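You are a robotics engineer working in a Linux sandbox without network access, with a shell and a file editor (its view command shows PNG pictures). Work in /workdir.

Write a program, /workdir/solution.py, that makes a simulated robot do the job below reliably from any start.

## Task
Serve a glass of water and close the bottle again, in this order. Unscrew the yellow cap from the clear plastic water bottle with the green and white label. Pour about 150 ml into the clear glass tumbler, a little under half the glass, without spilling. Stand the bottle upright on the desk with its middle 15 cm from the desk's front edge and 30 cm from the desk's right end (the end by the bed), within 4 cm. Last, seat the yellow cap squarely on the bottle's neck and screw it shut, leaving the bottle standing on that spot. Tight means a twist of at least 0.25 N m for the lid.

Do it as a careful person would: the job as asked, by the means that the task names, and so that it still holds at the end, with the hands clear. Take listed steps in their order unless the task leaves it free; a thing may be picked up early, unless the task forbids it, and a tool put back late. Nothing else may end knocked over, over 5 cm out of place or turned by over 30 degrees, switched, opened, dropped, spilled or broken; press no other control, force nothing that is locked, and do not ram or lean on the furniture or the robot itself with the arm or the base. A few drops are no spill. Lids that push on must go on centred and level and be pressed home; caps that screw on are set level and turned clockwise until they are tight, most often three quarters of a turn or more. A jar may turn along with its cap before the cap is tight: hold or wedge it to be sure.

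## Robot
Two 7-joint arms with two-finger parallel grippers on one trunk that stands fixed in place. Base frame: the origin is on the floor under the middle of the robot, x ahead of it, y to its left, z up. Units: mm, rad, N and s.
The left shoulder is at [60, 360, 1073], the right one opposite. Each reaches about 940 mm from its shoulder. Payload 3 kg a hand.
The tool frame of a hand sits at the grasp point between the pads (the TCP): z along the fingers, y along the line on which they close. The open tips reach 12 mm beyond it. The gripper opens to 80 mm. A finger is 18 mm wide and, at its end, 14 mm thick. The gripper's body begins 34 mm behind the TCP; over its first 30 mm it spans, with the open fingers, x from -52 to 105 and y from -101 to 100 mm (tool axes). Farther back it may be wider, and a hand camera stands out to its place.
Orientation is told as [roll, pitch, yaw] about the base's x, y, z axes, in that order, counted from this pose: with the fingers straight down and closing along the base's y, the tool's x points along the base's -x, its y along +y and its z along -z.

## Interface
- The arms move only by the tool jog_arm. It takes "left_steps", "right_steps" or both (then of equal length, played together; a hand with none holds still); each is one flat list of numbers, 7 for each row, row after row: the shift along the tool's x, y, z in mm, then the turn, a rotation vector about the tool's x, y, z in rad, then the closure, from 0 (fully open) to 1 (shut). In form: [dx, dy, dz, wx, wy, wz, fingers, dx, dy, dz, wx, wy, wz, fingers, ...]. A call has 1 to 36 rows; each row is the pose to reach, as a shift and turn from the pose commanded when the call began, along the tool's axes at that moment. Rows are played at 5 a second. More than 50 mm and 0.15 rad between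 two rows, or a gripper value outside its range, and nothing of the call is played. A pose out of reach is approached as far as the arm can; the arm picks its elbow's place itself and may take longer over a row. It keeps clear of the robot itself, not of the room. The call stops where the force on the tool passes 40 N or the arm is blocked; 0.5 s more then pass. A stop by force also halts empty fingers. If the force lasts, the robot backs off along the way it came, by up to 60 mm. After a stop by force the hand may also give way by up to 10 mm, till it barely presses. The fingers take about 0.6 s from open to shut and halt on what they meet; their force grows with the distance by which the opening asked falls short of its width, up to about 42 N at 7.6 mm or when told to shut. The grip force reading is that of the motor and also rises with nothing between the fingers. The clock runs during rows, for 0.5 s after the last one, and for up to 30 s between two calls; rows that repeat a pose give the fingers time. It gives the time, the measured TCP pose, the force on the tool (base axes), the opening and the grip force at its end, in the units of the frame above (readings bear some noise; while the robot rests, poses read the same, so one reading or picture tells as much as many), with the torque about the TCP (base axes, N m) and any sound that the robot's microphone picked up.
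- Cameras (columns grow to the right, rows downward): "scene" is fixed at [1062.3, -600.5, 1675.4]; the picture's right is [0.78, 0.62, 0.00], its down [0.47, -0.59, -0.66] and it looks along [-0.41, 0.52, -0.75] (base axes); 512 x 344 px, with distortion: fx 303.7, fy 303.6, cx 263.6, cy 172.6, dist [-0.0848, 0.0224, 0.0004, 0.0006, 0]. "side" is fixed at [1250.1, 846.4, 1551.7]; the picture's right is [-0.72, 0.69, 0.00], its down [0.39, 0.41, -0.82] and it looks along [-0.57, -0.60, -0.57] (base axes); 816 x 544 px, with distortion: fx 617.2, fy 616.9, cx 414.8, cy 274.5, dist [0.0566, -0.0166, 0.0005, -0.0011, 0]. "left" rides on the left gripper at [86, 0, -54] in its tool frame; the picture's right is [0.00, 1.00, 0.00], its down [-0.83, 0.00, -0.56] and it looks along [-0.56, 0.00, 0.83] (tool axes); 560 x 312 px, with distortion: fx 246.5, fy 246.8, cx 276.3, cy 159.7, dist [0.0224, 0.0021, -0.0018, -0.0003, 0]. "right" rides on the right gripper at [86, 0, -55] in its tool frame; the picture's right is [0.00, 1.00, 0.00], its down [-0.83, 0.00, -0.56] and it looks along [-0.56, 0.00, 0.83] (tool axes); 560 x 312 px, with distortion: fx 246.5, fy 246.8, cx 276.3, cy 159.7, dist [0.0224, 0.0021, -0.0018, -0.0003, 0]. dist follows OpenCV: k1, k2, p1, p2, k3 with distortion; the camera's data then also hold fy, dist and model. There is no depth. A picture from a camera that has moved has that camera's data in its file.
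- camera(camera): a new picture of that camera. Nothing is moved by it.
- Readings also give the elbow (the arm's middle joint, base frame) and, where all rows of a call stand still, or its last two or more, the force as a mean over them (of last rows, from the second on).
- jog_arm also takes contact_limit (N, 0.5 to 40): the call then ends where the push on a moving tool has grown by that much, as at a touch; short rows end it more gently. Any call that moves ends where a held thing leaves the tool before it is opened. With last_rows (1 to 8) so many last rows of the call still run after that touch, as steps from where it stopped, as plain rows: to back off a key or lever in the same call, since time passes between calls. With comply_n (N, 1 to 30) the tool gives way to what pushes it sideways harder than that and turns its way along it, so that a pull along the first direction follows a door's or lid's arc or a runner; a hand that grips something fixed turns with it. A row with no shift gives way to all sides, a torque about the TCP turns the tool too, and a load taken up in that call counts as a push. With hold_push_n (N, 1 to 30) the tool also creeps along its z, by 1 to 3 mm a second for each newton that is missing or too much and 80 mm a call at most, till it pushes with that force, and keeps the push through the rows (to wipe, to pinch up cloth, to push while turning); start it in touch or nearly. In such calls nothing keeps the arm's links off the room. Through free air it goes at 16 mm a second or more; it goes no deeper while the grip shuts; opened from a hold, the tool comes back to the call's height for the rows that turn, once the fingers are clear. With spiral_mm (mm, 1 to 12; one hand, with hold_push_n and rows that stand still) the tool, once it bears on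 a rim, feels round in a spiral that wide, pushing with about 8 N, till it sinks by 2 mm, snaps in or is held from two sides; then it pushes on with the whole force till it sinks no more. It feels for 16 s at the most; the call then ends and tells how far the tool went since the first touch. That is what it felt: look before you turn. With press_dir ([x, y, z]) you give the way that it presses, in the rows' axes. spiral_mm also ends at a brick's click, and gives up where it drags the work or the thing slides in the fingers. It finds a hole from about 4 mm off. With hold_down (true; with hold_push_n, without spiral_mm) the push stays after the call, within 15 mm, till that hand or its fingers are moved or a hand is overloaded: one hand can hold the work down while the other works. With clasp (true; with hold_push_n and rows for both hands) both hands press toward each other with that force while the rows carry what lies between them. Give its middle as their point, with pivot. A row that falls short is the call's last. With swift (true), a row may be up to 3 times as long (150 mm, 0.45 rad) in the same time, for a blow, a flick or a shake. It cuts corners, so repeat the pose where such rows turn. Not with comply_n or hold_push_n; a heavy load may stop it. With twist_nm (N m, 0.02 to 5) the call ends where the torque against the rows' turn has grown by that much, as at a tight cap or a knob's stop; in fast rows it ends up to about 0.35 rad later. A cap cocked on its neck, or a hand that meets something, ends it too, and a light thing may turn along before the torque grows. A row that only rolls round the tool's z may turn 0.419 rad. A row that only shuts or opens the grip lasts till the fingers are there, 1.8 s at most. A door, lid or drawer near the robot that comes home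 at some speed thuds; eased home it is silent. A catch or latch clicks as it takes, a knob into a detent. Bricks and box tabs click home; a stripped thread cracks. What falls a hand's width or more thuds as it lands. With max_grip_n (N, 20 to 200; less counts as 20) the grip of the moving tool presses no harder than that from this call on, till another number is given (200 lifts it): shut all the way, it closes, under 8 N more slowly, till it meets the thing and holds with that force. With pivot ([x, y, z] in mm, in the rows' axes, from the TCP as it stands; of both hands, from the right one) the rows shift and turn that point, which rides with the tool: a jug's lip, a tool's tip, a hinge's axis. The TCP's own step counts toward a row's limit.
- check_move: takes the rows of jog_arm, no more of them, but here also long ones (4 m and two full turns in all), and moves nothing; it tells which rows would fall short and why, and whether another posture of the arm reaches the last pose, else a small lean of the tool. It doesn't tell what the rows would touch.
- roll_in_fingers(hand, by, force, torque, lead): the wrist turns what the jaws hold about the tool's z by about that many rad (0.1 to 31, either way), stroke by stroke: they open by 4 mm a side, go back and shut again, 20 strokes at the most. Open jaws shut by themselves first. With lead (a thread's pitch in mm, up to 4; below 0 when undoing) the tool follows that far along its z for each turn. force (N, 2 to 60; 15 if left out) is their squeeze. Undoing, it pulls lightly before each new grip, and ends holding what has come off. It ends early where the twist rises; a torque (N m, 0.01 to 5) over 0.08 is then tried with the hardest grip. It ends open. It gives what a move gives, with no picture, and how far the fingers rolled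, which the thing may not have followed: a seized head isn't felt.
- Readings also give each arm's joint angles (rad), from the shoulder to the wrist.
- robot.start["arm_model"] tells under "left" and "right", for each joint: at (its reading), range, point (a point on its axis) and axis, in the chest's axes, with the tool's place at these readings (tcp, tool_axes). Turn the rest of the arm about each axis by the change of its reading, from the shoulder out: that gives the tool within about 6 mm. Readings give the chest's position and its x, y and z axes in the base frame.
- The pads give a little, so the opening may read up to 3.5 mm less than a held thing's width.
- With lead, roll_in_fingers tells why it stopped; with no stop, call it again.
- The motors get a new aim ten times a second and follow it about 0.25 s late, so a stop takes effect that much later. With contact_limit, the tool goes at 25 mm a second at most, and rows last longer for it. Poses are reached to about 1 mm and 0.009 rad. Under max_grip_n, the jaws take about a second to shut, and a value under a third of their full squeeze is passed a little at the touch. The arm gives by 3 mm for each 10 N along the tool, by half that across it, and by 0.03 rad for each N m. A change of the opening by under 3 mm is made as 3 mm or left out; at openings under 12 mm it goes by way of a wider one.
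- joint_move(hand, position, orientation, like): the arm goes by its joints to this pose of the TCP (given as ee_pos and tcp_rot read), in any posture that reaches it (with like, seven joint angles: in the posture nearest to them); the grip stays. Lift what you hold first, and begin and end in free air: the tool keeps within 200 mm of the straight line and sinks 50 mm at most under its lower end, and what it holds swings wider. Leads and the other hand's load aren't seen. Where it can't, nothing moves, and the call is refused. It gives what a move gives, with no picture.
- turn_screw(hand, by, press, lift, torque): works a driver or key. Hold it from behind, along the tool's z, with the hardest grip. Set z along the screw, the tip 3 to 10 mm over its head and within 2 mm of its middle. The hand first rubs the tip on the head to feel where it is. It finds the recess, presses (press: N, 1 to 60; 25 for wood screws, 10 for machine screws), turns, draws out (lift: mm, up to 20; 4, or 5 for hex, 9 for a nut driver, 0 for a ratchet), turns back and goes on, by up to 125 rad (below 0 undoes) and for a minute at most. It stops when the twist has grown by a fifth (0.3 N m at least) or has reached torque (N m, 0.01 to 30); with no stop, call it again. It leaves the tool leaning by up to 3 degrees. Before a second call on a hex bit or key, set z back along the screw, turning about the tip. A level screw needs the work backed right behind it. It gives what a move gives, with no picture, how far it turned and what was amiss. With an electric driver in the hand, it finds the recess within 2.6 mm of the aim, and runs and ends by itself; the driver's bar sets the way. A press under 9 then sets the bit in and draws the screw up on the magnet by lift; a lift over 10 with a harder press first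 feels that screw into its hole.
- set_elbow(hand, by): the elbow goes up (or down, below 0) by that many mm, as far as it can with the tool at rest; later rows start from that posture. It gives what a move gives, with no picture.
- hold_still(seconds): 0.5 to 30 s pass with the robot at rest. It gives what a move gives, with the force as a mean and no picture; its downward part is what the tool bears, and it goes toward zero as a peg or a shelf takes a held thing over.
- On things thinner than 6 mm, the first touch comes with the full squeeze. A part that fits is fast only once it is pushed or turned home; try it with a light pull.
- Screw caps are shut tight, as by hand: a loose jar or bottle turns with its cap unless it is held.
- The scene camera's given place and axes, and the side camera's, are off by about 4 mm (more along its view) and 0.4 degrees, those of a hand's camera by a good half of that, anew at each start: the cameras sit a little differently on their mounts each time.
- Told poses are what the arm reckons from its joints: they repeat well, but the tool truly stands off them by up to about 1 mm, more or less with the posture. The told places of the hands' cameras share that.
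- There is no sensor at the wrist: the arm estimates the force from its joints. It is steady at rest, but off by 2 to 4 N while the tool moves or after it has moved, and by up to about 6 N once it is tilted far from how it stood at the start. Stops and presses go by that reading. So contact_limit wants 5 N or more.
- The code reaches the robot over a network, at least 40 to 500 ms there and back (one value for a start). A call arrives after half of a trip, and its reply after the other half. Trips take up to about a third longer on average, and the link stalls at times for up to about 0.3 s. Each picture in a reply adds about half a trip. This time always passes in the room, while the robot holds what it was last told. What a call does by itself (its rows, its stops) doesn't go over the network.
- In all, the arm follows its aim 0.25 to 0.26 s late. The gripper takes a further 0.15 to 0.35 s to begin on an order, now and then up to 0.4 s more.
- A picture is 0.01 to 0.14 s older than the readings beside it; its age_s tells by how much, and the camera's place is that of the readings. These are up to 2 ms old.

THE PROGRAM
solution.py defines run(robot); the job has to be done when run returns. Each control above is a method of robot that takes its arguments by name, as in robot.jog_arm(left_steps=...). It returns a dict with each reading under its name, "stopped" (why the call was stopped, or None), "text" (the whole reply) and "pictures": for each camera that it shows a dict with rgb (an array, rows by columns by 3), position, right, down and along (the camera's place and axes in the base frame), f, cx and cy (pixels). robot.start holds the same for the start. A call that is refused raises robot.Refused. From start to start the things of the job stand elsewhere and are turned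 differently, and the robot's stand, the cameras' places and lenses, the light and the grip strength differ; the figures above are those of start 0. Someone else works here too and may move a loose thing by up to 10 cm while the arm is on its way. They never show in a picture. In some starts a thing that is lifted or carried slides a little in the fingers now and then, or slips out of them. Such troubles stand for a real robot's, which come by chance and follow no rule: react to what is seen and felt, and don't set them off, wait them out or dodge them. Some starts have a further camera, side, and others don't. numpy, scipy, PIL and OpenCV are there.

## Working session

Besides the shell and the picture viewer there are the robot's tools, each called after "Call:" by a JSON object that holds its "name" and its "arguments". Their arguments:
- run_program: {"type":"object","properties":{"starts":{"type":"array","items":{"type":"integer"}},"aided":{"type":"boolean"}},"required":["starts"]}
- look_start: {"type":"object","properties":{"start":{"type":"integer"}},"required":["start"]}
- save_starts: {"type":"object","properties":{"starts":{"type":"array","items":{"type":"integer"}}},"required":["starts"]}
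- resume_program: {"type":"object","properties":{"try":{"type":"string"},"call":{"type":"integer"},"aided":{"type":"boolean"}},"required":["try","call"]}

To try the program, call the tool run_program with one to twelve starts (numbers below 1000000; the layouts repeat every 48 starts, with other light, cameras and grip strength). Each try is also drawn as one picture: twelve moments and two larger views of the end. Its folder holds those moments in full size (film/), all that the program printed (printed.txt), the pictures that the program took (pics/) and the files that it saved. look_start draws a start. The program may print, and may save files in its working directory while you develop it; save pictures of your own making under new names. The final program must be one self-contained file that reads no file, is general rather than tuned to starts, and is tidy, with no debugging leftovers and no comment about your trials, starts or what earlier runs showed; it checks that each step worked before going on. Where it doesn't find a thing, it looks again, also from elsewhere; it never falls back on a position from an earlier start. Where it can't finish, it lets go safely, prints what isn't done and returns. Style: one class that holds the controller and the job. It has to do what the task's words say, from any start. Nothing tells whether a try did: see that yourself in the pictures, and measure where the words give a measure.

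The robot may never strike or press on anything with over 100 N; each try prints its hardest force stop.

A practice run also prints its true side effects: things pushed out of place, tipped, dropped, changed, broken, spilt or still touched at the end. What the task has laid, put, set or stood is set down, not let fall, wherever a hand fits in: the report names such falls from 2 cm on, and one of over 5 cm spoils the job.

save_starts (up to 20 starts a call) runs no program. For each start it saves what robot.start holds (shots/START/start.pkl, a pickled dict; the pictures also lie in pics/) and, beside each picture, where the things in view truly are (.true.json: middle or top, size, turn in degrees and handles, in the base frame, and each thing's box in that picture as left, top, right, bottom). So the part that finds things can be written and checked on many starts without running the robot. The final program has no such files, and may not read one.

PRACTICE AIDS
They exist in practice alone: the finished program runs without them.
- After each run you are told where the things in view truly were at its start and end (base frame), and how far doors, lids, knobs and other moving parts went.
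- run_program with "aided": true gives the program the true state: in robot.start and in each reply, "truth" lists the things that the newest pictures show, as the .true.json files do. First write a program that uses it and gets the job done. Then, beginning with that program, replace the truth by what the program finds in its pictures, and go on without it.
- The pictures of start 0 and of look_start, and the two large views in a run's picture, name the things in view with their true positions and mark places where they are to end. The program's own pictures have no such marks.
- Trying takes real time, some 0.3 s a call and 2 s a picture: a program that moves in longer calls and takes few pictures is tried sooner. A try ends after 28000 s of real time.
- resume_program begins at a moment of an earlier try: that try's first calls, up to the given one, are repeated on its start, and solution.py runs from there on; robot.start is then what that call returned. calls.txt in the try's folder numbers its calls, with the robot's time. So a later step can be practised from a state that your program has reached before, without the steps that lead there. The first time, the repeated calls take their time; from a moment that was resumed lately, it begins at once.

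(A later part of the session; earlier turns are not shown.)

```bash
cd /workdir && wc -l src/*.py dev1.py mock.py && cat src/a_head.py src/b_geom.py src/c_ctrl.py
```

```text
   98 src/a_head.py
  170 src/b_geom.py
   98 src/c_ctrl.py
  297 src/d_plan.py
  213 src/e_see.py
  543 src/f_job.py
   52 dev1.py
  147 mock.py
 1618 total
"""Serve a glass of water and close the bottle again.

The left hand holds the bottle from the side (its camera below the fingers) and pours.
The right hand turns the cap from above and keeps it meanwhile; its camera watches the desk.
All lengths are in mm and in the base frame unless a comment says otherwise.
"""
import itertools

import cv2
import numpy as np
from scipy.spatial.transform import Rotation, Slerp

LEFT, RIGHT = "left", "right"
UP = np.array([0.0, 0.0, 1.0])
FINGERS_DOWN = np.diag([-1.0, 1.0, -1.0])
CAMERA_PLACE = np.array([86.0, 0.0, -55.0])  # in the tool's axes

# The job.
POUR_ML = 150.0
SPOT_FROM_CORNER = np.array([150.0, 300.0])
SPOT_LEEWAY = 28.0
TIGHT_NM = 0.45
STEPS = ("unscrewing the cap", "pouring the water", "standing the bottle on its spot", "screwing the cap shut")

# The room and the things. Heights of things count from the desk top.
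DESK_Z = 780.0
EDGE_SHADE = 5.0  # the cloth's colours fade so far inside the desk's edges
FREE_DEPTH = 270.0  # behind this strip along the front edge lies clutter
CLUTTER_HEIGHT = 65.0
TALL_DEPTH = 430.0  # from here on stand the computer and the monitors
GLASS_HEIGHT, GLASS_RIM, GLASS_FOOT = 92.0, 38.7, 30.6
WELL_FLOOR, WELL_RADII = 11.5, (31.0, 38.2)  # the glass's inside
LEVELS = np.arange(4, 80, 0.5)
BOTTLE_HEIGHT, BOTTLE_RADIUS, MOUTH_RADIUS = 213.0, 32.0, 12.0
LABEL_BOTTOM, LABEL_RADIUS = 65.0, 31.5
RING_BOTTOM, RING_TOP = 199.3, 202.7  # the yellow ring that stays on the neck
CAP_TOP, CAP_HEIGHT, CAP_RADIUS = 216.5, 13.0, 15.8
THREAD_PITCH = 3.0
SHUT_GAP, SEATED_GAP = 2.2, 5.6  # between ring and cap

# The flow: each rad of tilt past its onset lets so many ml out, which take so many seconds to follow.
ML_PER_RAD, FLOW_LAG = 1090.0, 3.3
FIRST_TILT, LAST_TILT = np.radians(60), np.radians(97)

# Places and yaws from which the hands look down, high over everything on the desk.
CORNER_VIEWS = ((770, -250, 1130, -1.4), (700, -330, 1160, -0.9), (620, -380, 1160, -1.6), (560, -420, 1180, -0.2))
DESK_VIEWS = {
    LEFT: ((650, 270, 1190, 0), (660, 440, 1190, 0), (690, 330, 1170, 0.9), (670, 130, 1170, -0.8), (560, 200, 1180, 0)),
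    RIGHT: ((650, -120, 1160, 0), (680, -60, 1150, 0.9), (680, -300, 1130, 0.4))}
LOOK_HEIGHT = 42.0  # of the right tool over a cap or a neck that it aims at

# How the things are held. The open bottle buckles in a hard grip.
HOLD_HEIGHT, HOLD_SHORT, HOLD_PITCH = 132.0, 4.0, 0.14
BOTTLE_GRIP_N, CAP_GRIP_N = 20, 30
CAP_HOLD_HEIGHT = 213.5
LOW_LIFT, HIGH_LIFT, CARRY_STEP = 20.0, 115.0, 30.0
FLIP_LEANS = (0.42, -0.96)

# Balls (x, y, z, radius) that fill the bottle, the hand and the arm's links, each in its own axes.
BOTTLE_BALLS = np.array(
    [(0, 0, z, 32) for z in (32, 60, 88, 112, 132)] + [(0, 0, 160, 25), (0, 0, 180, 18), (0, 0, 199, 17)]
    + [(22 * np.cos(a), 22 * np.sin(a), 9, 9) for a in np.arange(8) * np.pi / 4], float)
HAND_BALLS = np.array(
    [(x, y, z, 10) for x, z in ((-13, -44), (13, -44), (-22, -85), (22, -85)) for y in np.linspace(-91, 91, 7)]
    + [(0, y, z, 11) for y, z in ((-45, 1), (45, 1), (-55, -22), (55, -22))]
    + [(86, 0, -62, 24), (56, 0, -86, 12), (-34, 0, -60, 22), (0, 0, -122, 45), (0, 0, -165, 45), (0, 0, -215, 46)],
    float)
WRIST_BALLS = np.array([(0, -5, 0, 50), (-50, 0, 5, 45)], float)
FOREARM_BALLS = np.array([(0, 0, -380, 85), (0, 0, -300, 60), (0, 0, -230, 58), (0, 40, -180, 45), (0, 75, -120, 38),
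                          (0, 80, -60, 38), (0, 75, 0, 55), (0, 30, 0, 55)], float)


class WaterServer:
    """Holds the controller and the job."""

    def __init__(self, robot):
        self.robot = robot
        self.state = {}
        self.commanded = {}
        self.take_reply(robot.start, resync=(LEFT, RIGHT))
        self.closure = {LEFT: 0.0, RIGHT: 0.0}
        models, chest = robot.start["arm_model"], np.array(robot.start["chest position"])
        self.shoulder = {hand: chest + model["point"][0] for hand, model in models.items()}
        self.handedness = {hand: np.sign(model["axis"][0][2]) for hand, model in models.items()}
        self.limits = np.array(models[LEFT]["range"])
        self.start_joints = self.joints(LEFT)
        self.mount_error = {LEFT: np.zeros(3), RIGHT: np.zeros(3)}  # of the hands' cameras, in the tools' axes
        self.corner = None  # the desk's front right corner
        self.glass = None
        self.bottle = None
        self.cap = None  # where it lies on the desk
        self.heading = None  # the way the left fingers point while they hold the upright bottle
        self.holding = False
        self.first_hold = None  # where the label showed the bottle's foot just after it was gripped
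        self.slide = 0.0  # how far the bottle has sunk in the fingers since
        self.pour_plan, self.tilt = None, 0.0
        self.level, self.poured = 0.0, 0.0
        self.steps_done = 0
    # ---------------------------------------------------------------- geometry

    @staticmethod
    def turn(axis, angle):
        """Rotation matrices about the x (0), y (1) or z (2) axis."""
        angle = np.asarray(angle, float)
        matrix = np.zeros(angle.shape + (3, 3))
        i, j = (axis + 1) % 3, (axis + 2) % 3
        matrix[..., axis, axis] = 1
        matrix[..., i, i] = matrix[..., j, j] = np.cos(angle)
        matrix[..., j, i] = np.sin(angle)
        matrix[..., i, j] = -np.sin(angle)
        return matrix

    @staticmethod
    def way(angle):
        return np.stack([np.cos(angle), np.sin(angle)], -1)

    @staticmethod
    def bearing(vector):
        return np.arctan2(vector[..., 1], vector[..., 0])

    @staticmethod
    def wrap(angle):
        return (angle + np.pi) % (2 * np.pi) - np.pi

    @staticmethod
    def at_height(place, height):
        """Points that lie so high over these places on the desk."""
        x, y, z = np.broadcast_arrays(place[..., 0], place[..., 1], DESK_Z + np.asarray(height, float))
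        return np.stack([x, y, z], -1)

    @staticmethod
    def placed(balls, origin, axes):
        centres = origin[..., None, :] + balls[:, :3] @ np.swapaxes(axes, -1, -2)
        return np.concatenate([centres, np.broadcast_to(balls[:, 3:], centres.shape[:-1] + (1,))], -1)

    @staticmethod
    def line(start, end, steps):
        """Poses on the straight way between two poses, without the first."""
        share = np.arange(1, steps + 1)[:, None] / steps
        swing = Rotation.from_matrix(end[1] @ start[1].T).as_rotvec()
        return start[0] + share * (end[0] - start[0]), Rotation.from_rotvec(share * swing).as_matrix() @ start[1]

    @staticmethod
    def polyline(corners, count):
        """Evenly spaced points on the way through these corners, and its length."""
        corners = np.array(corners)
        run = np.append(0, np.cumsum(np.linalg.norm(np.diff(corners, axis=0), axis=1) + 1e-6))
        return np.stack([np.interp(np.linspace(0, run[-1], count), run, c) for c in corners.T], -1), run[-1]

    def chain(self, poses, steps):
        parts = [self.line(a, b, steps) for a, b in zip(poses, poses[1:])]
        return np.concatenate([part[0] for part in parts]), np.concatenate([part[1] for part in parts])

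    def from_above(self, yaw, lean=0.0):
        """Tool axes with the fingers down, leaning towards the way the hand's camera looks."""
        return self.turn(2, yaw) @ self.turn(1, -np.asarray(lean)) @ FINGERS_DOWN

    def hold_pose(self, foot, axes):
        """The left tool's pose for a held bottle with this foot and these axes (x: heading, z: to the mouth)."""
        grip = np.array([-HOLD_SHORT, 0.0, HOLD_HEIGHT + self.slide])
        return foot + axes @ grip, axes @ self.turn(1, np.pi / 2 + HOLD_PITCH)

    def held_bottle(self, position, axes):
        """The foot and the axes of the bottle that the left tool holds in this pose."""
        axes = axes @ self.turn(1, -np.pi / 2 - HOLD_PITCH)
        return position - axes @ np.array([-HOLD_SHORT, 0.0, HOLD_HEIGHT + self.slide]), axes

    def upright_pose(self, place, heading, lift=0.0):
        return self.hold_pose(self.at_height(place, lift), self.turn(2, heading))

    # ---------------------------------------------------------------- the arms' model

    def links(self, hand, joints):
        """The links' axes, and the places of elbow, wrist and tool, at these joint angles."""
        axes, frame = [], np.eye(3)
        for i in range(7):
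            step = self.turn(1, joints[..., i]) if i % 2 else self.turn(2, self.handedness[hand] * joints[..., i])
            frame = frame @ step
            axes.append(frame)
        elbow = self.shoulder[hand] + axes[2] @ [82.5, 0, 316]
        wrist = elbow + axes[3] @ [-82.5, 0, 384]
        return axes, elbow, wrist, wrist + axes[5] @ [-88, 0, 207]

    def arm_balls(self, hand, joints):
        axes, _, wrist, tool = self.links(hand, joints)
        return np.concatenate([self.placed(HAND_BALLS, tool, axes[6]), self.placed(WRIST_BALLS, wrist, axes[5]),
                               self.placed(FOREARM_BALLS, wrist, axes[4])], -2)

    def follow(self, hand, joints, positions, axes):
        """Predicts the postures along several paths, which the arm takes by the least change of its joints.

        Returns the postures and, for each, by how much the tool misses its pose.
        """
        low, high = self.limits[:, 0] + 0.04, self.limits[:, 1] - 0.04
        low[3] = 0.6  # just short of the stretched elbow
        joints = np.broadcast_to(joints, (len(positions), 7))
        postures, misses = [], []
        for k in range(positions.shape[1]):
            for _ in range(4):
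                frames, elbow, wrist, tool = self.links(hand, joints)
                shift = positions[:, k] - tool
                swing = Rotation.from_matrix(axes[:, k] @ np.swapaxes(frames[6], 1, 2)).as_rotvec()
                miss = np.linalg.norm(shift, axis=1) + 200 * np.linalg.norm(swing, axis=1)
                if miss.max() < 0.3:
                    break
                hinges = np.stack([frame[..., 1] if i % 2 else self.handedness[hand] * frame[..., 2]
                                   for i, frame in enumerate(frames)], 1)
                pivots = np.stack(np.broadcast_arrays(*[self.shoulder[hand]] * 3, elbow, wrist, wrist, tool), 1)
                rows = np.concatenate([np.cross(hinges, tool[:, None] - pivots) / 1000, hinges], 2)
                error = np.concatenate([shift / 1000, swing], 1)[..., None]
                for _ in range(2):
                    change = (rows @ np.linalg.solve(np.swapaxes(rows, 1, 2) @ rows + 2e-5 * np.eye(6), error))[..., 0]
                    stuck = ((joints <= low) & (change < 0)) | ((joints >= high) & (change > 0))
                    rows = rows * ~stuck[..., None]
                change /= np.maximum(1, np.abs(change).max(1, keepdims=True) / 0.35)
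                joints = np.clip(joints + change, low, high)
            postures.append(joints)
            misses.append(miss)
        return np.stack(postures, 1), np.stack(misses, 1)

    def side_posture(self, side, position, axes):
        """A left-arm posture for a level hand, its wrist above the hand and bent to one side (+1 or -1)."""
        seed = np.array([0.0, 0.7, 0.0, 1.9, 2.2 * side, 1.0, -2.9])
        seed[0] = -self.bearing(position - self.shoulder[LEFT])
        frames, _, _, tool = self.links(LEFT, seed)
        path = self.line((tool, frames[6]), (position, axes), 8)
        return self.follow(LEFT, seed, path[0][None], path[1][None])[0][0, -1]

    # ---------------------------------------------------------------- clearances

    def floor_under(self, balls):
        """The height of the desk, or of what may stand on it, under these balls."""
        depth = balls[..., 0] + 0.7 * balls[..., 3] - self.corner[0]
        floor = np.where(depth > -40, DESK_Z, 0.0)
        return floor + CLUTTER_HEIGHT * np.clip((depth - FREE_DEPTH) / 60, 0, 1) + 500 * (depth > TALL_DEPTH)

    def gap_to_desk(self, balls):
        return (balls[..., 2] - balls[..., 3] - self.floor_under(balls)).min(-1)

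    @staticmethod
    def gap_to_column(balls, place, radius, height):
        beside = np.linalg.norm(balls[..., :2] - place, axis=-1) - radius
        above = balls[..., 2] - DESK_Z - height
        distance = np.hypot(np.maximum(beside, 0), np.maximum(above, 0)) + np.minimum(np.maximum(beside, above), 0)
        return (distance - balls[..., 3]).min(-1)

    def gap_to_glass(self, balls):
        return self.gap_to_column(balls, self.glass, GLASS_RIM + 1, GLASS_HEIGHT)

    @staticmethod
    def gap_between(balls, others):
        centres, other_centres = balls[..., :3], others[:, :3]
        squares = (centres ** 2).sum(-1)[..., None] - 2 * centres @ other_centres.T + (other_centres ** 2).sum(-1)
        return (np.sqrt(np.maximum(squares, 0)) - balls[..., 3:] - others[:, 3]).min((-1, -2))

    def rate(self, hand, joints, positions, axes, loaded=False, avoid=None):
        """How much room several paths leave the arm (below 0: none), and the postures along them."""
        postures, misses = self.follow(hand, joints, positions, axes)
        balls = self.arm_balls(hand, postures)
        room = np.minimum(self.gap_to_desk(balls), self.gap_to_glass(balls))
        if loaded:
            room = np.minimum(room, self.gap_to_glass(self.placed(BOTTLE_BALLS, *self.held_bottle(positions, axes))))
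        if avoid is not None:
            room = np.minimum(room, [self.gap_between(path, avoid) - 10 for path in balls])
        to_limit = np.minimum(postures - self.limits[:, 0], self.limits[:, 1] - postures).min(-1)
        ease = np.minimum(6 + 60 * to_limit, 6 + 60 * (postures[..., 3] - 0.6))
        return np.minimum(np.minimum(room, ease), 40 - 25 * misses).min(1), postures

    # ---------------------------------------------------------------- the controller

    def take_reply(self, reply, resync=()):
        self.state.update({name: value for name, value in reply.items() if name != "pictures"})
        for hand in resync:
            self.commanded[hand] = self.pose(hand)
        return reply

    def pose(self, hand):
        axes = Rotation.from_euler("xyz", self.state[hand + "_tcp_rot"]).as_matrix() @ FINGERS_DOWN
        return np.array(self.state[hand + "_ee_pos"], float), axes

    def joints(self, hand):
        return np.array(self.state[hand + "_joint angles"], float)

    def opening(self, hand):
        return self.state[hand + "_grip_width"]

    def play(self, hand, positions, axes, **options):
        """Jogs the tool through these poses. Returns why it was stopped, or None."""
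        for first in range(0, len(positions), 36):
            origin, frame = self.commanded[hand]
            part, part_axes = positions[first:first + 36], axes[first:first + 36]
            rows = np.column_stack([(part - origin) @ frame, Rotation.from_matrix(frame.T @ part_axes).as_rotvec(),
                                    np.full(len(part), self.closure[hand])])
            reply = self.take_reply(self.robot.jog_arm(**{hand + "_steps": rows.ravel().tolist()}, **options))
            self.commanded[hand] = part[-1], part_axes[-1]
            if reply["stopped"] or np.linalg.norm(self.pose(hand)[0] - part[-1]) > 5:
                self.commanded[hand] = self.pose(hand)
            if reply["stopped"]:
                return reply["stopped"]
        return None

    def move(self, hand, *poses, speed=180.0, turn_speed=0.6, **options):
        """Moves on straight lines through these poses (mm/s, rad/s). Returns why it was stopped, or None."""
        poses = [self.commanded[hand], *poses]
        parts = []
        for start, end in zip(poses, poses[1:]):
            seconds = max(np.linalg.norm(end[0] - start[0]) / speed,
                          Rotation.from_matrix(end[1] @ start[1].T).magnitude() / turn_speed)
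            parts.append(self.line(start, end, max(1, int(np.ceil(5 * seconds - 0.01)))))
        return self.play(hand, *(np.concatenate(column) for column in zip(*parts)), **options)

    def shift(self, hand, offset, **options):
        position, axes = self.commanded[hand]
        return self.move(hand, (position + offset, axes), **options)

    def travel(self, hand, *poses, **options):
        """A move through free air, which has to arrive."""
        stopped = self.move(hand, *poses, **options)
        if stopped or np.linalg.norm(self.pose(hand)[0] - poses[-1][0]) > 8:
            raise RuntimeError(f"the {hand} hand did not arrive ({stopped or 'out of reach'})")

    def glide(self, hand, positions, axes, speed, turn_speed):
        """Moves along a path (mm/s, rad/s), starting and stopping gently. Returns why it was stopped, or None."""
        turns = Rotation.from_matrix(axes)
        spans = np.maximum(np.linalg.norm(np.diff(positions, axis=0), axis=1) / speed,
                           (turns[1:] * turns[:-1].inv()).magnitude() / turn_speed)
        times = np.append(0, np.cumsum(spans + 1e-4))
        steps = int(np.ceil(5 * times[-1])) + 2
        paces = np.minimum(np.minimum(np.arange(1, steps + 1), np.arange(steps, 0, -1)), 3)
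        at = np.minimum(np.cumsum(paces) / paces.sum(), 1) * times[-1]
        return self.play(hand, np.stack([np.interp(at, times, column) for column in positions.T], -1),
                         Slerp(times, turns)(at).as_matrix())

    def grip(self, hand, closure, force=None):
        self.closure[hand] = closure
        options = {} if force is None else {"max_grip_n": force}
        self.take_reply(self.robot.jog_arm(**{hand + "_steps": [0.0] * 6 + [closure]}, **options))
        return self.opening(hand)

    def swing(self, hand, pose, posture):
        """Goes to a pose in free air by the joints, into a posture like this one."""
        orientation = Rotation.from_matrix(pose[1] @ FINGERS_DOWN).as_euler("xyz")
        reply = self.robot.joint_move(hand=hand, position=pose[0].tolist(), orientation=orientation.tolist(),
                                      like=posture.tolist())
        self.take_reply(reply, resync=(hand,))
        if reply["stopped"]:
            raise RuntimeError(f"the {hand} arm was stopped on its way ({reply['stopped']})")

    def roll(self, angle, torque, lead):
        """Turns the cap, stroke by stroke. Returns why the fingers stopped."""
        reply = self.robot.roll_in_fingers(hand=RIGHT, by=angle, force=20, torque=torque, lead=lead)
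        self.take_reply(reply, resync=(RIGHT,))
        self.closure[RIGHT] = 1.0 if self.holds_cap() else 1 - self.opening(RIGHT) / 80
        return reply["stopped"] or ""

    def holds_cap(self):
        return 24 < self.opening(RIGHT) < 2 * CAP_RADIUS + 2

    def holds_bottle(self):
        return 44 < self.opening(LEFT) < 2 * BOTTLE_RADIUS + 2

    def picture(self, hand):
        picture = dict(self.take_reply(self.robot.camera(camera=hand))["pictures"][hand])
        picture["position"] = picture["position"] - self.pose(hand)[1] @ self.mount_error[hand]
        return picture
```

```bash
cd /workdir && cat src/d_plan.py
```

```text
    # ---------------------------------------------------------------- planning the left arm

    def heading_at(self, place, skew):
        """The heading that lies so far to the left of the line from the left shoulder to this place."""
        return self.bearing(place - self.shoulder[LEFT][:2]) + skew

    def arm_side(self):
        return np.sign(self.joints(LEFT)[4])

    def posture_on_arrival(self, joints, places, headings, lift=LOW_LIFT):
        """The left arm's postures after it has carried the bottle to each of these places and headings."""
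        frames, _, _, tool = self.links(LEFT, joints)
        start, axes = self.held_bottle(tool, frames[6])
        skew = self.wrap(self.bearing(axes[:, 0]) - self.heading_at(start[:2], 0))
        share = np.linspace(0, 1, 9)[1:]
        route = start[:2] + share[:, None] * (places[:, None] - start[:2])
        skews = skew + share * (self.wrap(headings - self.heading_at(places, 0))[:, None] - skew)
        return self.follow(LEFT, joints, *self.upright_pose(route, self.heading_at(route, skews), lift))[0][:, -1]

    def approach_poses(self, place, heading):
        """The way to the standing bottle: high up behind it, down to its height, and at it."""
        at_bottle, axes = self.upright_pose(place, heading)
        behind = at_bottle - np.append(115 * self.way(heading), -10)
        return [(behind - np.append(90 * self.way(heading), -225), axes), (behind, axes), (at_bottle, axes)]

    def plan_grasp(self, side):
        """The best heading for taking the bottle: (room, heading, first posture, last posture)."""
        skews = np.radians(np.arange(14, 76, 6))
        headings = self.heading_at(self.bottle, -side * skews)
        ways = [self.approach_poses(self.bottle, heading) for heading in headings]
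        postures = np.array([self.side_posture(side, *way[1]) for way in ways])
        rises = [self.line(way[1], way[0], 5) for way in ways]
        postures = self.follow(LEFT, postures, *map(np.array, zip(*rises)))[0][:, -1]
        room, along = self.rate(LEFT, postures, *map(np.array, zip(*[self.chain(way, 6) for way in ways])))
        best = np.argmax(np.minimum(room, 22) - 8 * np.abs(skews - 0.6))
        return room[best], headings[best], postures[best], along[best, -1]

    def plan_stand(self, joints, places, costs):
        """The best of these places, and a heading, for standing the bottle: (room, place, heading, posture)."""
        skews = -np.sign(joints[4]) * np.radians(np.arange(12, 60, 5))
        index = np.repeat(np.arange(len(places)), len(skews))
        skews, places, costs = np.tile(skews, len(places)), places[index], costs[index]
        headings = self.heading_at(places, skews)
        postures = self.posture_on_arrival(joints, places, headings)
        lifts = np.array([LOW_LIFT, LOW_LIFT / 2, 0.0, 0.0])
        poses = self.upright_pose(places[:, None], np.repeat(headings[:, None], len(lifts), 1), lifts)
        room, along = self.rate(LEFT, postures, *poses, loaded=True)
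        best = np.argmax(np.minimum(room, 10) * 3 + np.minimum(room, 22) * 0.5 - costs - 4 * np.abs(np.abs(skews) - 0.5))
        return room[best], places[best], headings[best], along[best, -1]

    def cap_in_reach(self, places, spare=0.0):
        return np.linalg.norm(places - self.shoulder[RIGHT][:2], axis=-1) < 776 - spare

    def plan_free_spot(self, suits):
        """A free place near the bottle's own that suits, and a heading: (room, place, heading, posture)."""
        grid = np.array(list(itertools.product(np.arange(55, FREE_DEPTH - 40, 35), np.arange(200, 1000, 35))))
        places = np.vstack([self.bottle, self.corner + grid])
        places = places[suits(places) & (np.linalg.norm(places - self.glass, axis=1) > 115)]
        if not len(places):
            raise RuntimeError("there is no free place for the bottle")
        return self.plan_stand(self.joints(LEFT), places, np.linalg.norm(places - self.bottle, axis=1) / 40)

    def plan_final_spot(self, joints):
        """The place nearest to the one asked for where both hands reach the bottle, clear of the glass."""
        rings = [radius * self.way(np.arange(count) * 2 * np.pi / count)
                 for radius, count in ((0, 1), (9, 8), (17, 12), (25, 16), (SPOT_LEEWAY, 20))]
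        offsets = np.concatenate(rings)
        offsets = offsets[self.cap_in_reach(self.corner + SPOT_FROM_CORNER + offsets)]
        if not len(offsets):
            raise RuntimeError("the right hand cannot reach the bottle's spot")
        return self.plan_stand(joints, self.corner + SPOT_FROM_CORNER + offsets, (offsets ** 2).sum(1) / 90)

    def pour_poses(self, plan, tilts):
        """The left tool's poses, and the lip's heights, as the bottle tips to its left towards the glass.

        The plan holds the hand's heading, the way of the tip from that heading, and how far the lip keeps
        to the hand's side of the glass's middle.
        """
        heading, veer, aside = plan
        grid = np.radians(np.arange(0, 101, 2))
        tips = self.turn(2, heading + veer) @ self.turn(1, grid) @ self.turn(2, -veer)
        lip = np.append(MOUTH_RADIUS * self.way(veer), BOTTLE_HEIGHT)
        back = np.interp(np.degrees(grid), [0, 24, 52], [92, 70, 12])
        lips = self.glass - back[:, None] * self.way(heading + veer) + aside * self.way(heading + veer + np.pi / 2)
        feet = self.at_height(lips, 0) - tips @ lip
        balls = np.concatenate([self.placed(BOTTLE_BALLS, feet, tips),
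                                self.placed(HAND_BALLS, *self.hold_pose(feet, tips))], 1)
        beside = np.maximum(np.linalg.norm(balls[..., :2] - self.glass, axis=-1) - GLASS_RIM - 1, 0)
        reach = (balls[..., 3] + 11) ** 2 - beside ** 2
        over_glass = np.where(reach > 0, DESK_Z + GLASS_HEIGHT + np.sqrt(np.abs(reach)), 0)
        heights = (np.maximum(over_glass, self.floor_under(balls) + balls[..., 3] + 16) - balls[..., 2]).max(1)
        heights = np.maximum(heights, GLASS_HEIGHT + 20)
        heights[0] = max(heights[0], BOTTLE_HEIGHT + LOW_LIFT)
        heights = (heights[None] - 110 * np.abs(grid[:, None] - grid[None])).max(1)
        feet[:, 2] += heights
        feet = np.stack([np.interp(tilts, grid, column) for column in feet.T], -1)
        tips = self.turn(2, heading + veer) @ self.turn(1, tilts) @ self.turn(2, -veer)
        return (*self.hold_pose(feet, tips), np.interp(tilts, grid, heights))

    def plan_pour(self, joints):
        """The best way to tip the bottle over the glass: (room, plan, postures)."""
        skews = -np.sign(joints[4]) * np.radians(np.arange(5, 80, 7))
        plans = np.array([(self.heading_at(self.glass, skew), veer, aside) for skew in skews
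                          for veer in np.radians([70, 80, 90]) for aside in (0, 7, 14)])
        tilts = np.radians(np.arange(0, 97, 6))
        positions, axes, heights = map(np.array, zip(*[self.pour_poses(plan, tilts) for plan in plans]))
        feet = self.held_bottle(positions[:, 0], axes[:, 0])[0]
        postures = self.posture_on_arrival(joints, feet[:, :2], plans[:, 0])
        room, along = self.rate(LEFT, postures, positions, axes, loaded=True)
        fall = heights[:, tilts > 1.25].mean(1) - GLASS_HEIGHT
        off_desk = np.maximum(self.corner[0] + 35 - feet[:, 0], 0)
        costs = fall / 8 + plans[:, 2] / 4 + 10 * np.abs(plans[:, 1] - np.radians(80)) + off_desk / 30
        best = np.argmax(3 * np.minimum(room, 10) - costs)
        return room[best], plans[best], along[best]

    def plan_route(self, place, heading):
        """The held bottle's way to a place, low and round the glass if it can: (positions, axes, postures)."""
        start = self.held_bottle(*self.commanded[LEFT])[0]
        skew = self.wrap(self.heading - self.heading_at(start[:2], 0))
        end_skew = self.wrap(heading - self.heading_at(place, 0))
        ring = np.concatenate([self.glass + radius * self.way(np.arange(12) * np.pi / 6) for radius in (108, 150)])
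        ring = ring[ring[:, 0] < self.corner[0] + FREE_DEPTH - 25]
        detours = [[]] + [[a] for a in ring] + [[a, b] for a in ring for b in ring if 40 < np.linalg.norm(a - b) < 160]
        routes, lengths = map(np.array, zip(*[self.polyline([start[:2], *detour, place], 25)
                                              for detour in detours + [[]]]))
        lifts = np.append(np.full(len(detours), LOW_LIFT), HIGH_LIFT)
        headings = self.heading_at(routes, np.linspace(skew, end_skew, 25))
        positions, axes = self.upright_pose(routes, headings, lifts[:, None])
        room, postures = self.rate(LEFT, self.joints(LEFT), positions, axes, loaded=True)
        off_desk = np.maximum(self.corner[0] + 35 - routes[..., 0], 0).max(1)
        best = np.argmax(3 * np.minimum(room, 10) + 0.5 * np.minimum(room, 22) - lengths / 60 - lifts / 8 - off_desk / 5)
        if room[best] < 0:
            raise RuntimeError("there is no way to carry the bottle past the glass")
        return positions[best], axes[best], postures[best]

    def plan_retreat(self):
        """The open left hand's way back and up, away from the standing bottle."""
        position, axes = self.commanded[LEFT]
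        back = np.append(-self.way(self.bearing(axes[:, 2])), 0)
        ways = [[(position + first * back + rise * UP, axes), (position + second * back + 130 * UP, axes),
                 (position + last * back + 230 * UP, axes)]
                for first, rise in ((15, 0), (30, 10), (60, 10)) for second in (60, 100) for last in (110, 180)]
        paths = [self.chain([(position, axes), *way], 5) for way in ways]
        room = self.rate(LEFT, self.joints(LEFT), *map(np.array, zip(*paths)))[0]
        return ways[np.argmax(np.minimum(room, 14) + 0.05 * np.arange(len(ways)))]

    def choose_side(self):
        """The side to which the left wrist is best bent for the whole job."""
        scores = {}
        for side in (1, -1):
            room, _, _, posture = self.plan_grasp(side)
            later = self.plan_pour(posture)[0], self.plan_final_spot(posture)[0]
            scores[side] = 100 * min(room, 4) + sum(min(value, 10) for value in (room, *later)) + side
        return max(scores, key=scores.get)

    # ---------------------------------------------------------------- planning the right arm

    def left_side_balls(self, postures=None):
        """What the right arm keeps clear of: the left arm in these postures, and the bottle."""
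        postures = np.atleast_2d(self.joints(LEFT) if postures is None else postures)
        balls = [self.arm_balls(LEFT, postures).reshape(-1, 4)]
        if self.holding:
            frames, _, _, tool = self.links(LEFT, postures)
            balls.append(self.placed(BOTTLE_BALLS, *self.held_bottle(tool, frames[6])).reshape(-1, 4))
        elif self.bottle is not None:
            balls.append(self.placed(BOTTLE_BALLS, self.at_height(self.bottle, 0), np.eye(3)))
        return np.concatenate(balls)

    def right_attitude(self):
        """The right tool's yaw, counted as its wrist is wound, and its lean."""
        position, axes = self.commanded[RIGHT]
        wound = self.bearing(position - self.shoulder[RIGHT]) - self.joints(RIGHT)[6]
        yaw = wound + self.wrap(self.bearing(axes[:, 1]) - np.pi / 2 - wound)
        return yaw, np.arctan2(axes[:2, 2] @ self.way(yaw), -axes[2, 2])

    def cap_yaws(self):
        """Yaws at which the right camera sees the neck past the left hand and the wrist can turn both ways."""
        middle = self.bearing(self.bottle - self.shoulder[RIGHT][:2]) + 0.4
        yaws = middle + self.wrap(self.heading + np.radians([90, -90, 120, -120, 60, -60]) - middle)
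        return yaws[np.argsort(np.abs(yaws - middle) + [0, 0, 0.8, 0.8, 1.0, 1.0])]

    @staticmethod
    def pinch_height(lean):
        """The tool's height at which its finger tips just clear the desk."""
        return 12 * np.cos(lean) + 9 * abs(np.sin(lean)) + 1.5

    def right_turns(self, yaw, lean, shares):
        """The right tool's axes at these shares of its way to a yaw and a lean."""
        own_yaw, own_lean = self.right_attitude()
        return self.from_above(own_yaw + shares * (yaw - own_yaw), own_lean + shares * (lean - own_lean))

    def right_ways(self, goals):
        """For each goal (position, yaw, lean) the right hand's best way there: (room, ways, last postures)."""
        position = self.commanded[RIGHT][0]
        home = self.shoulder[RIGHT] + [470, 60, 90]
        shares = np.array([0.1, 0.5, 0.9, 1.0])
        ways = []
        for goal, yaw, lean in goals:
            level = max(position[2], goal[2], DESK_Z + 290)
            rise, drop = np.append(position[:2], level), np.append(goal[:2], level)
            for corners in (position + shares[:, None] * (goal - position), (rise, (rise + drop) / 2, drop, goal),
                            (rise, home, drop, goal)):
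                ways.append(list(zip(corners, self.right_turns(yaw, lean, shares))))
        paths = [self.chain([self.commanded[RIGHT], *way], 6) for way in ways]
        room, postures = self.rate(RIGHT, self.joints(RIGHT), *map(np.array, zip(*paths)), avoid=self.left_side_balls())
        best = 3 * np.arange(len(goals)) + np.argmax(np.minimum(room.reshape(-1, 3), 20) - [0, 1, 2], 1)
        return room[best], [ways[i] for i in best], postures[best, -1]

    def plan_cap_route(self, goal, yaws, lean=0.0):
        """The held cap's way to a point: over the desk, beside the glass, and low but for near the bottle."""
        start = self.commanded[RIGHT][0]
        shares = np.linspace(0, 1, 25)
        vias = [(start[:2] + goal[:2]) / 2] + [np.array([self.corner[0] + depth, y]) for depth in (55, 110, 170, 230)
                                               for y in ((start[1] + goal[1]) / 2, self.glass[1])]
        paths, costs = [], []
        for via, low, (rank, yaw) in itertools.product(vias, (40, 85, 150), enumerate(yaws)):
            route, length = self.polyline([start[:2], via, goal[:2]], len(shares))
            heights = DESK_Z + low + 1.1 * np.maximum(290 - np.linalg.norm(route - self.bottle, axis=1), 0)
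            heights = np.minimum(heights, max(start[2], goal[2], DESK_Z + low))
            positions = np.vstack([start, np.column_stack([route, heights]), goal])
            paths.append((positions, self.right_turns(yaw, lean, np.concatenate([[0], shares, [1]]))))
            from_edge = (route - self.corner).min(1)
            from_glass = np.linalg.norm(route - self.glass, axis=1)
            costs.append(length / 40 + low / 15 + rank + np.maximum(80 - from_edge, 0).mean() / 2
                         + np.maximum(110 - from_glass, 0).mean())
        room = self.rate(RIGHT, self.joints(RIGHT), *map(np.array, zip(*paths)), avoid=self.left_side_balls())[0]
        best = np.argmax(6 * np.minimum(room, 6) + np.minimum(room, 16) - np.array(costs))
        if room[best] < 0:
            raise RuntimeError("there is no way to carry the cap")
        return paths[best]

    def plan_pick(self, leans):
        """The right hand's way to over the cap on the desk, with one of these leans: (way, yaw, lean), or None."""
        yaws = self.cap_yaws()[0] + np.radians([0, 30, -30, 60, -60, 90, -90, 120, -120, 150, -150, 180, -180])
        for lean in leans:
            axes = self.from_above(yaws, lean)
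            backs = np.array([LOOK_HEIGHT - CAP_HEIGHT / 2, 18, 3])
            positions = self.at_height(self.cap, self.pinch_height(lean) + 3) - backs[:, None] * axes[:, None, :, 2]
            room, ways, postures = self.right_ways([(position, yaw, lean) for position, yaw in zip(positions[:, 0], yaws)])
            room = np.minimum(room, self.rate(RIGHT, postures, positions, np.repeat(axes[:, None], len(backs), 1),
                                              avoid=self.left_side_balls())[0])
            best = np.argmax(np.minimum(room, 4) - 0.05 * np.arange(len(yaws)))
            if room[best] > 1:
                return ways[best], yaws[best], lean
        return None

    def plan_flip(self):
        """The yaw at which the right hand has most room to swing over the cap."""
        yaws = np.radians(np.arange(-135, 226, 22.5))
        position = self.at_height(self.cap, 24)
        room, _, postures = self.right_ways([(position + 30 * UP, yaw, FLIP_LEANS[0]) for yaw in yaws])
        axes = self.from_above(yaws[:, None], np.linspace(*FLIP_LEANS, 8))
        room = np.minimum(room, self.rate(RIGHT, postures, np.broadcast_to(position, axes.shape[:-1]), axes,
                                          avoid=self.left_side_balls())[0])
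        if room.max() < 0:
            raise RuntimeError("there is no room to turn the cap over")
        return yaws[np.argmax(room)]

    def plan_cap_rest(self):
        """A place for the cap that is well on the desk, and away from the glass, the bottle and its spot."""
        places = self.corner + np.array(list(itertools.product(np.arange(70, 170, 15), np.arange(90, 600, 15))))
        costs = (np.maximum(190 - np.linalg.norm(places - self.glass, axis=1), 0)
                 + np.maximum(190 - np.linalg.norm(places - self.bottle, axis=1), 0)
                 + np.maximum(places[:, 1] - self.corner[1] - SPOT_FROM_CORNER[1] + 170, 0)
                 + np.maximum(130 - (places - self.corner), 0).sum(1) / 3 + 200 * ~self.cap_in_reach(places, 60))
        return places[np.argmin(costs)]

    def plan_view(self, target, elevation, distance, left_postures=None, unlike=()):
        """A way to a pose from which the right camera sees a point well while the left arm takes these postures."""
        yaws, elevations, distances = np.array(list(itertools.product(
            np.radians(np.arange(-90, 181, 22.5)), elevation + np.array([-0.12, 0, 0.2]),
            distance * np.array([1, 1.3, 1.7, 2.2])))).T
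        leans = np.radians(60) - elevations  # keeps the point clear of the fingers in the picture
        axes = self.from_above(yaws, leans)
        cameras = target + distances[:, None] * np.column_stack([-np.cos(elevations)[:, None] * self.way(yaws),
                                                                 np.sin(elevations)])
        positions = cameras - axes @ CAMERA_PLACE
        obstacles = self.left_side_balls(left_postures)
        rays = target + np.linspace(0.12, 1, 16)[:, None] * (cameras[:, None] - target)
        sight = self.gap_between(np.concatenate([rays, np.zeros(rays.shape[:2] + (1,))], -1), obstacles)
        costs = (12 * distances / distance + 20 * np.abs(elevations - elevation) + np.maximum(42 - sight, 0)
                 + np.linalg.norm(positions - self.commanded[RIGHT][0], axis=1) / 150)
        for camera in unlike:
            costs += np.maximum(200 - np.linalg.norm(cameras - camera, axis=1), 0) / 5
        wrists = positions - 207 * axes[..., 2]
        hands = self.placed(HAND_BALLS, positions, axes)
        possible = ((np.linalg.norm(wrists - self.shoulder[RIGHT], axis=1) < 790) & (self.gap_to_desk(hands) > 15)
                    & (self.gap_between(hands, obstacles) > 25))
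        chosen = np.flatnonzero(possible)[np.argsort(costs[possible])[:40]]
        if len(chosen):
            room, ways, postures = self.right_ways([(positions[i], yaws[i], leans[i]) for i in chosen])
            room = np.minimum(room, self.gap_between(self.arm_balls(RIGHT, postures), obstacles) - 15)
            best = np.argmax(np.where(room > 4, np.minimum(room, 12) - costs[chosen], -np.inf))
            if room[best] > 4:
                return ways[best]
        return None
```

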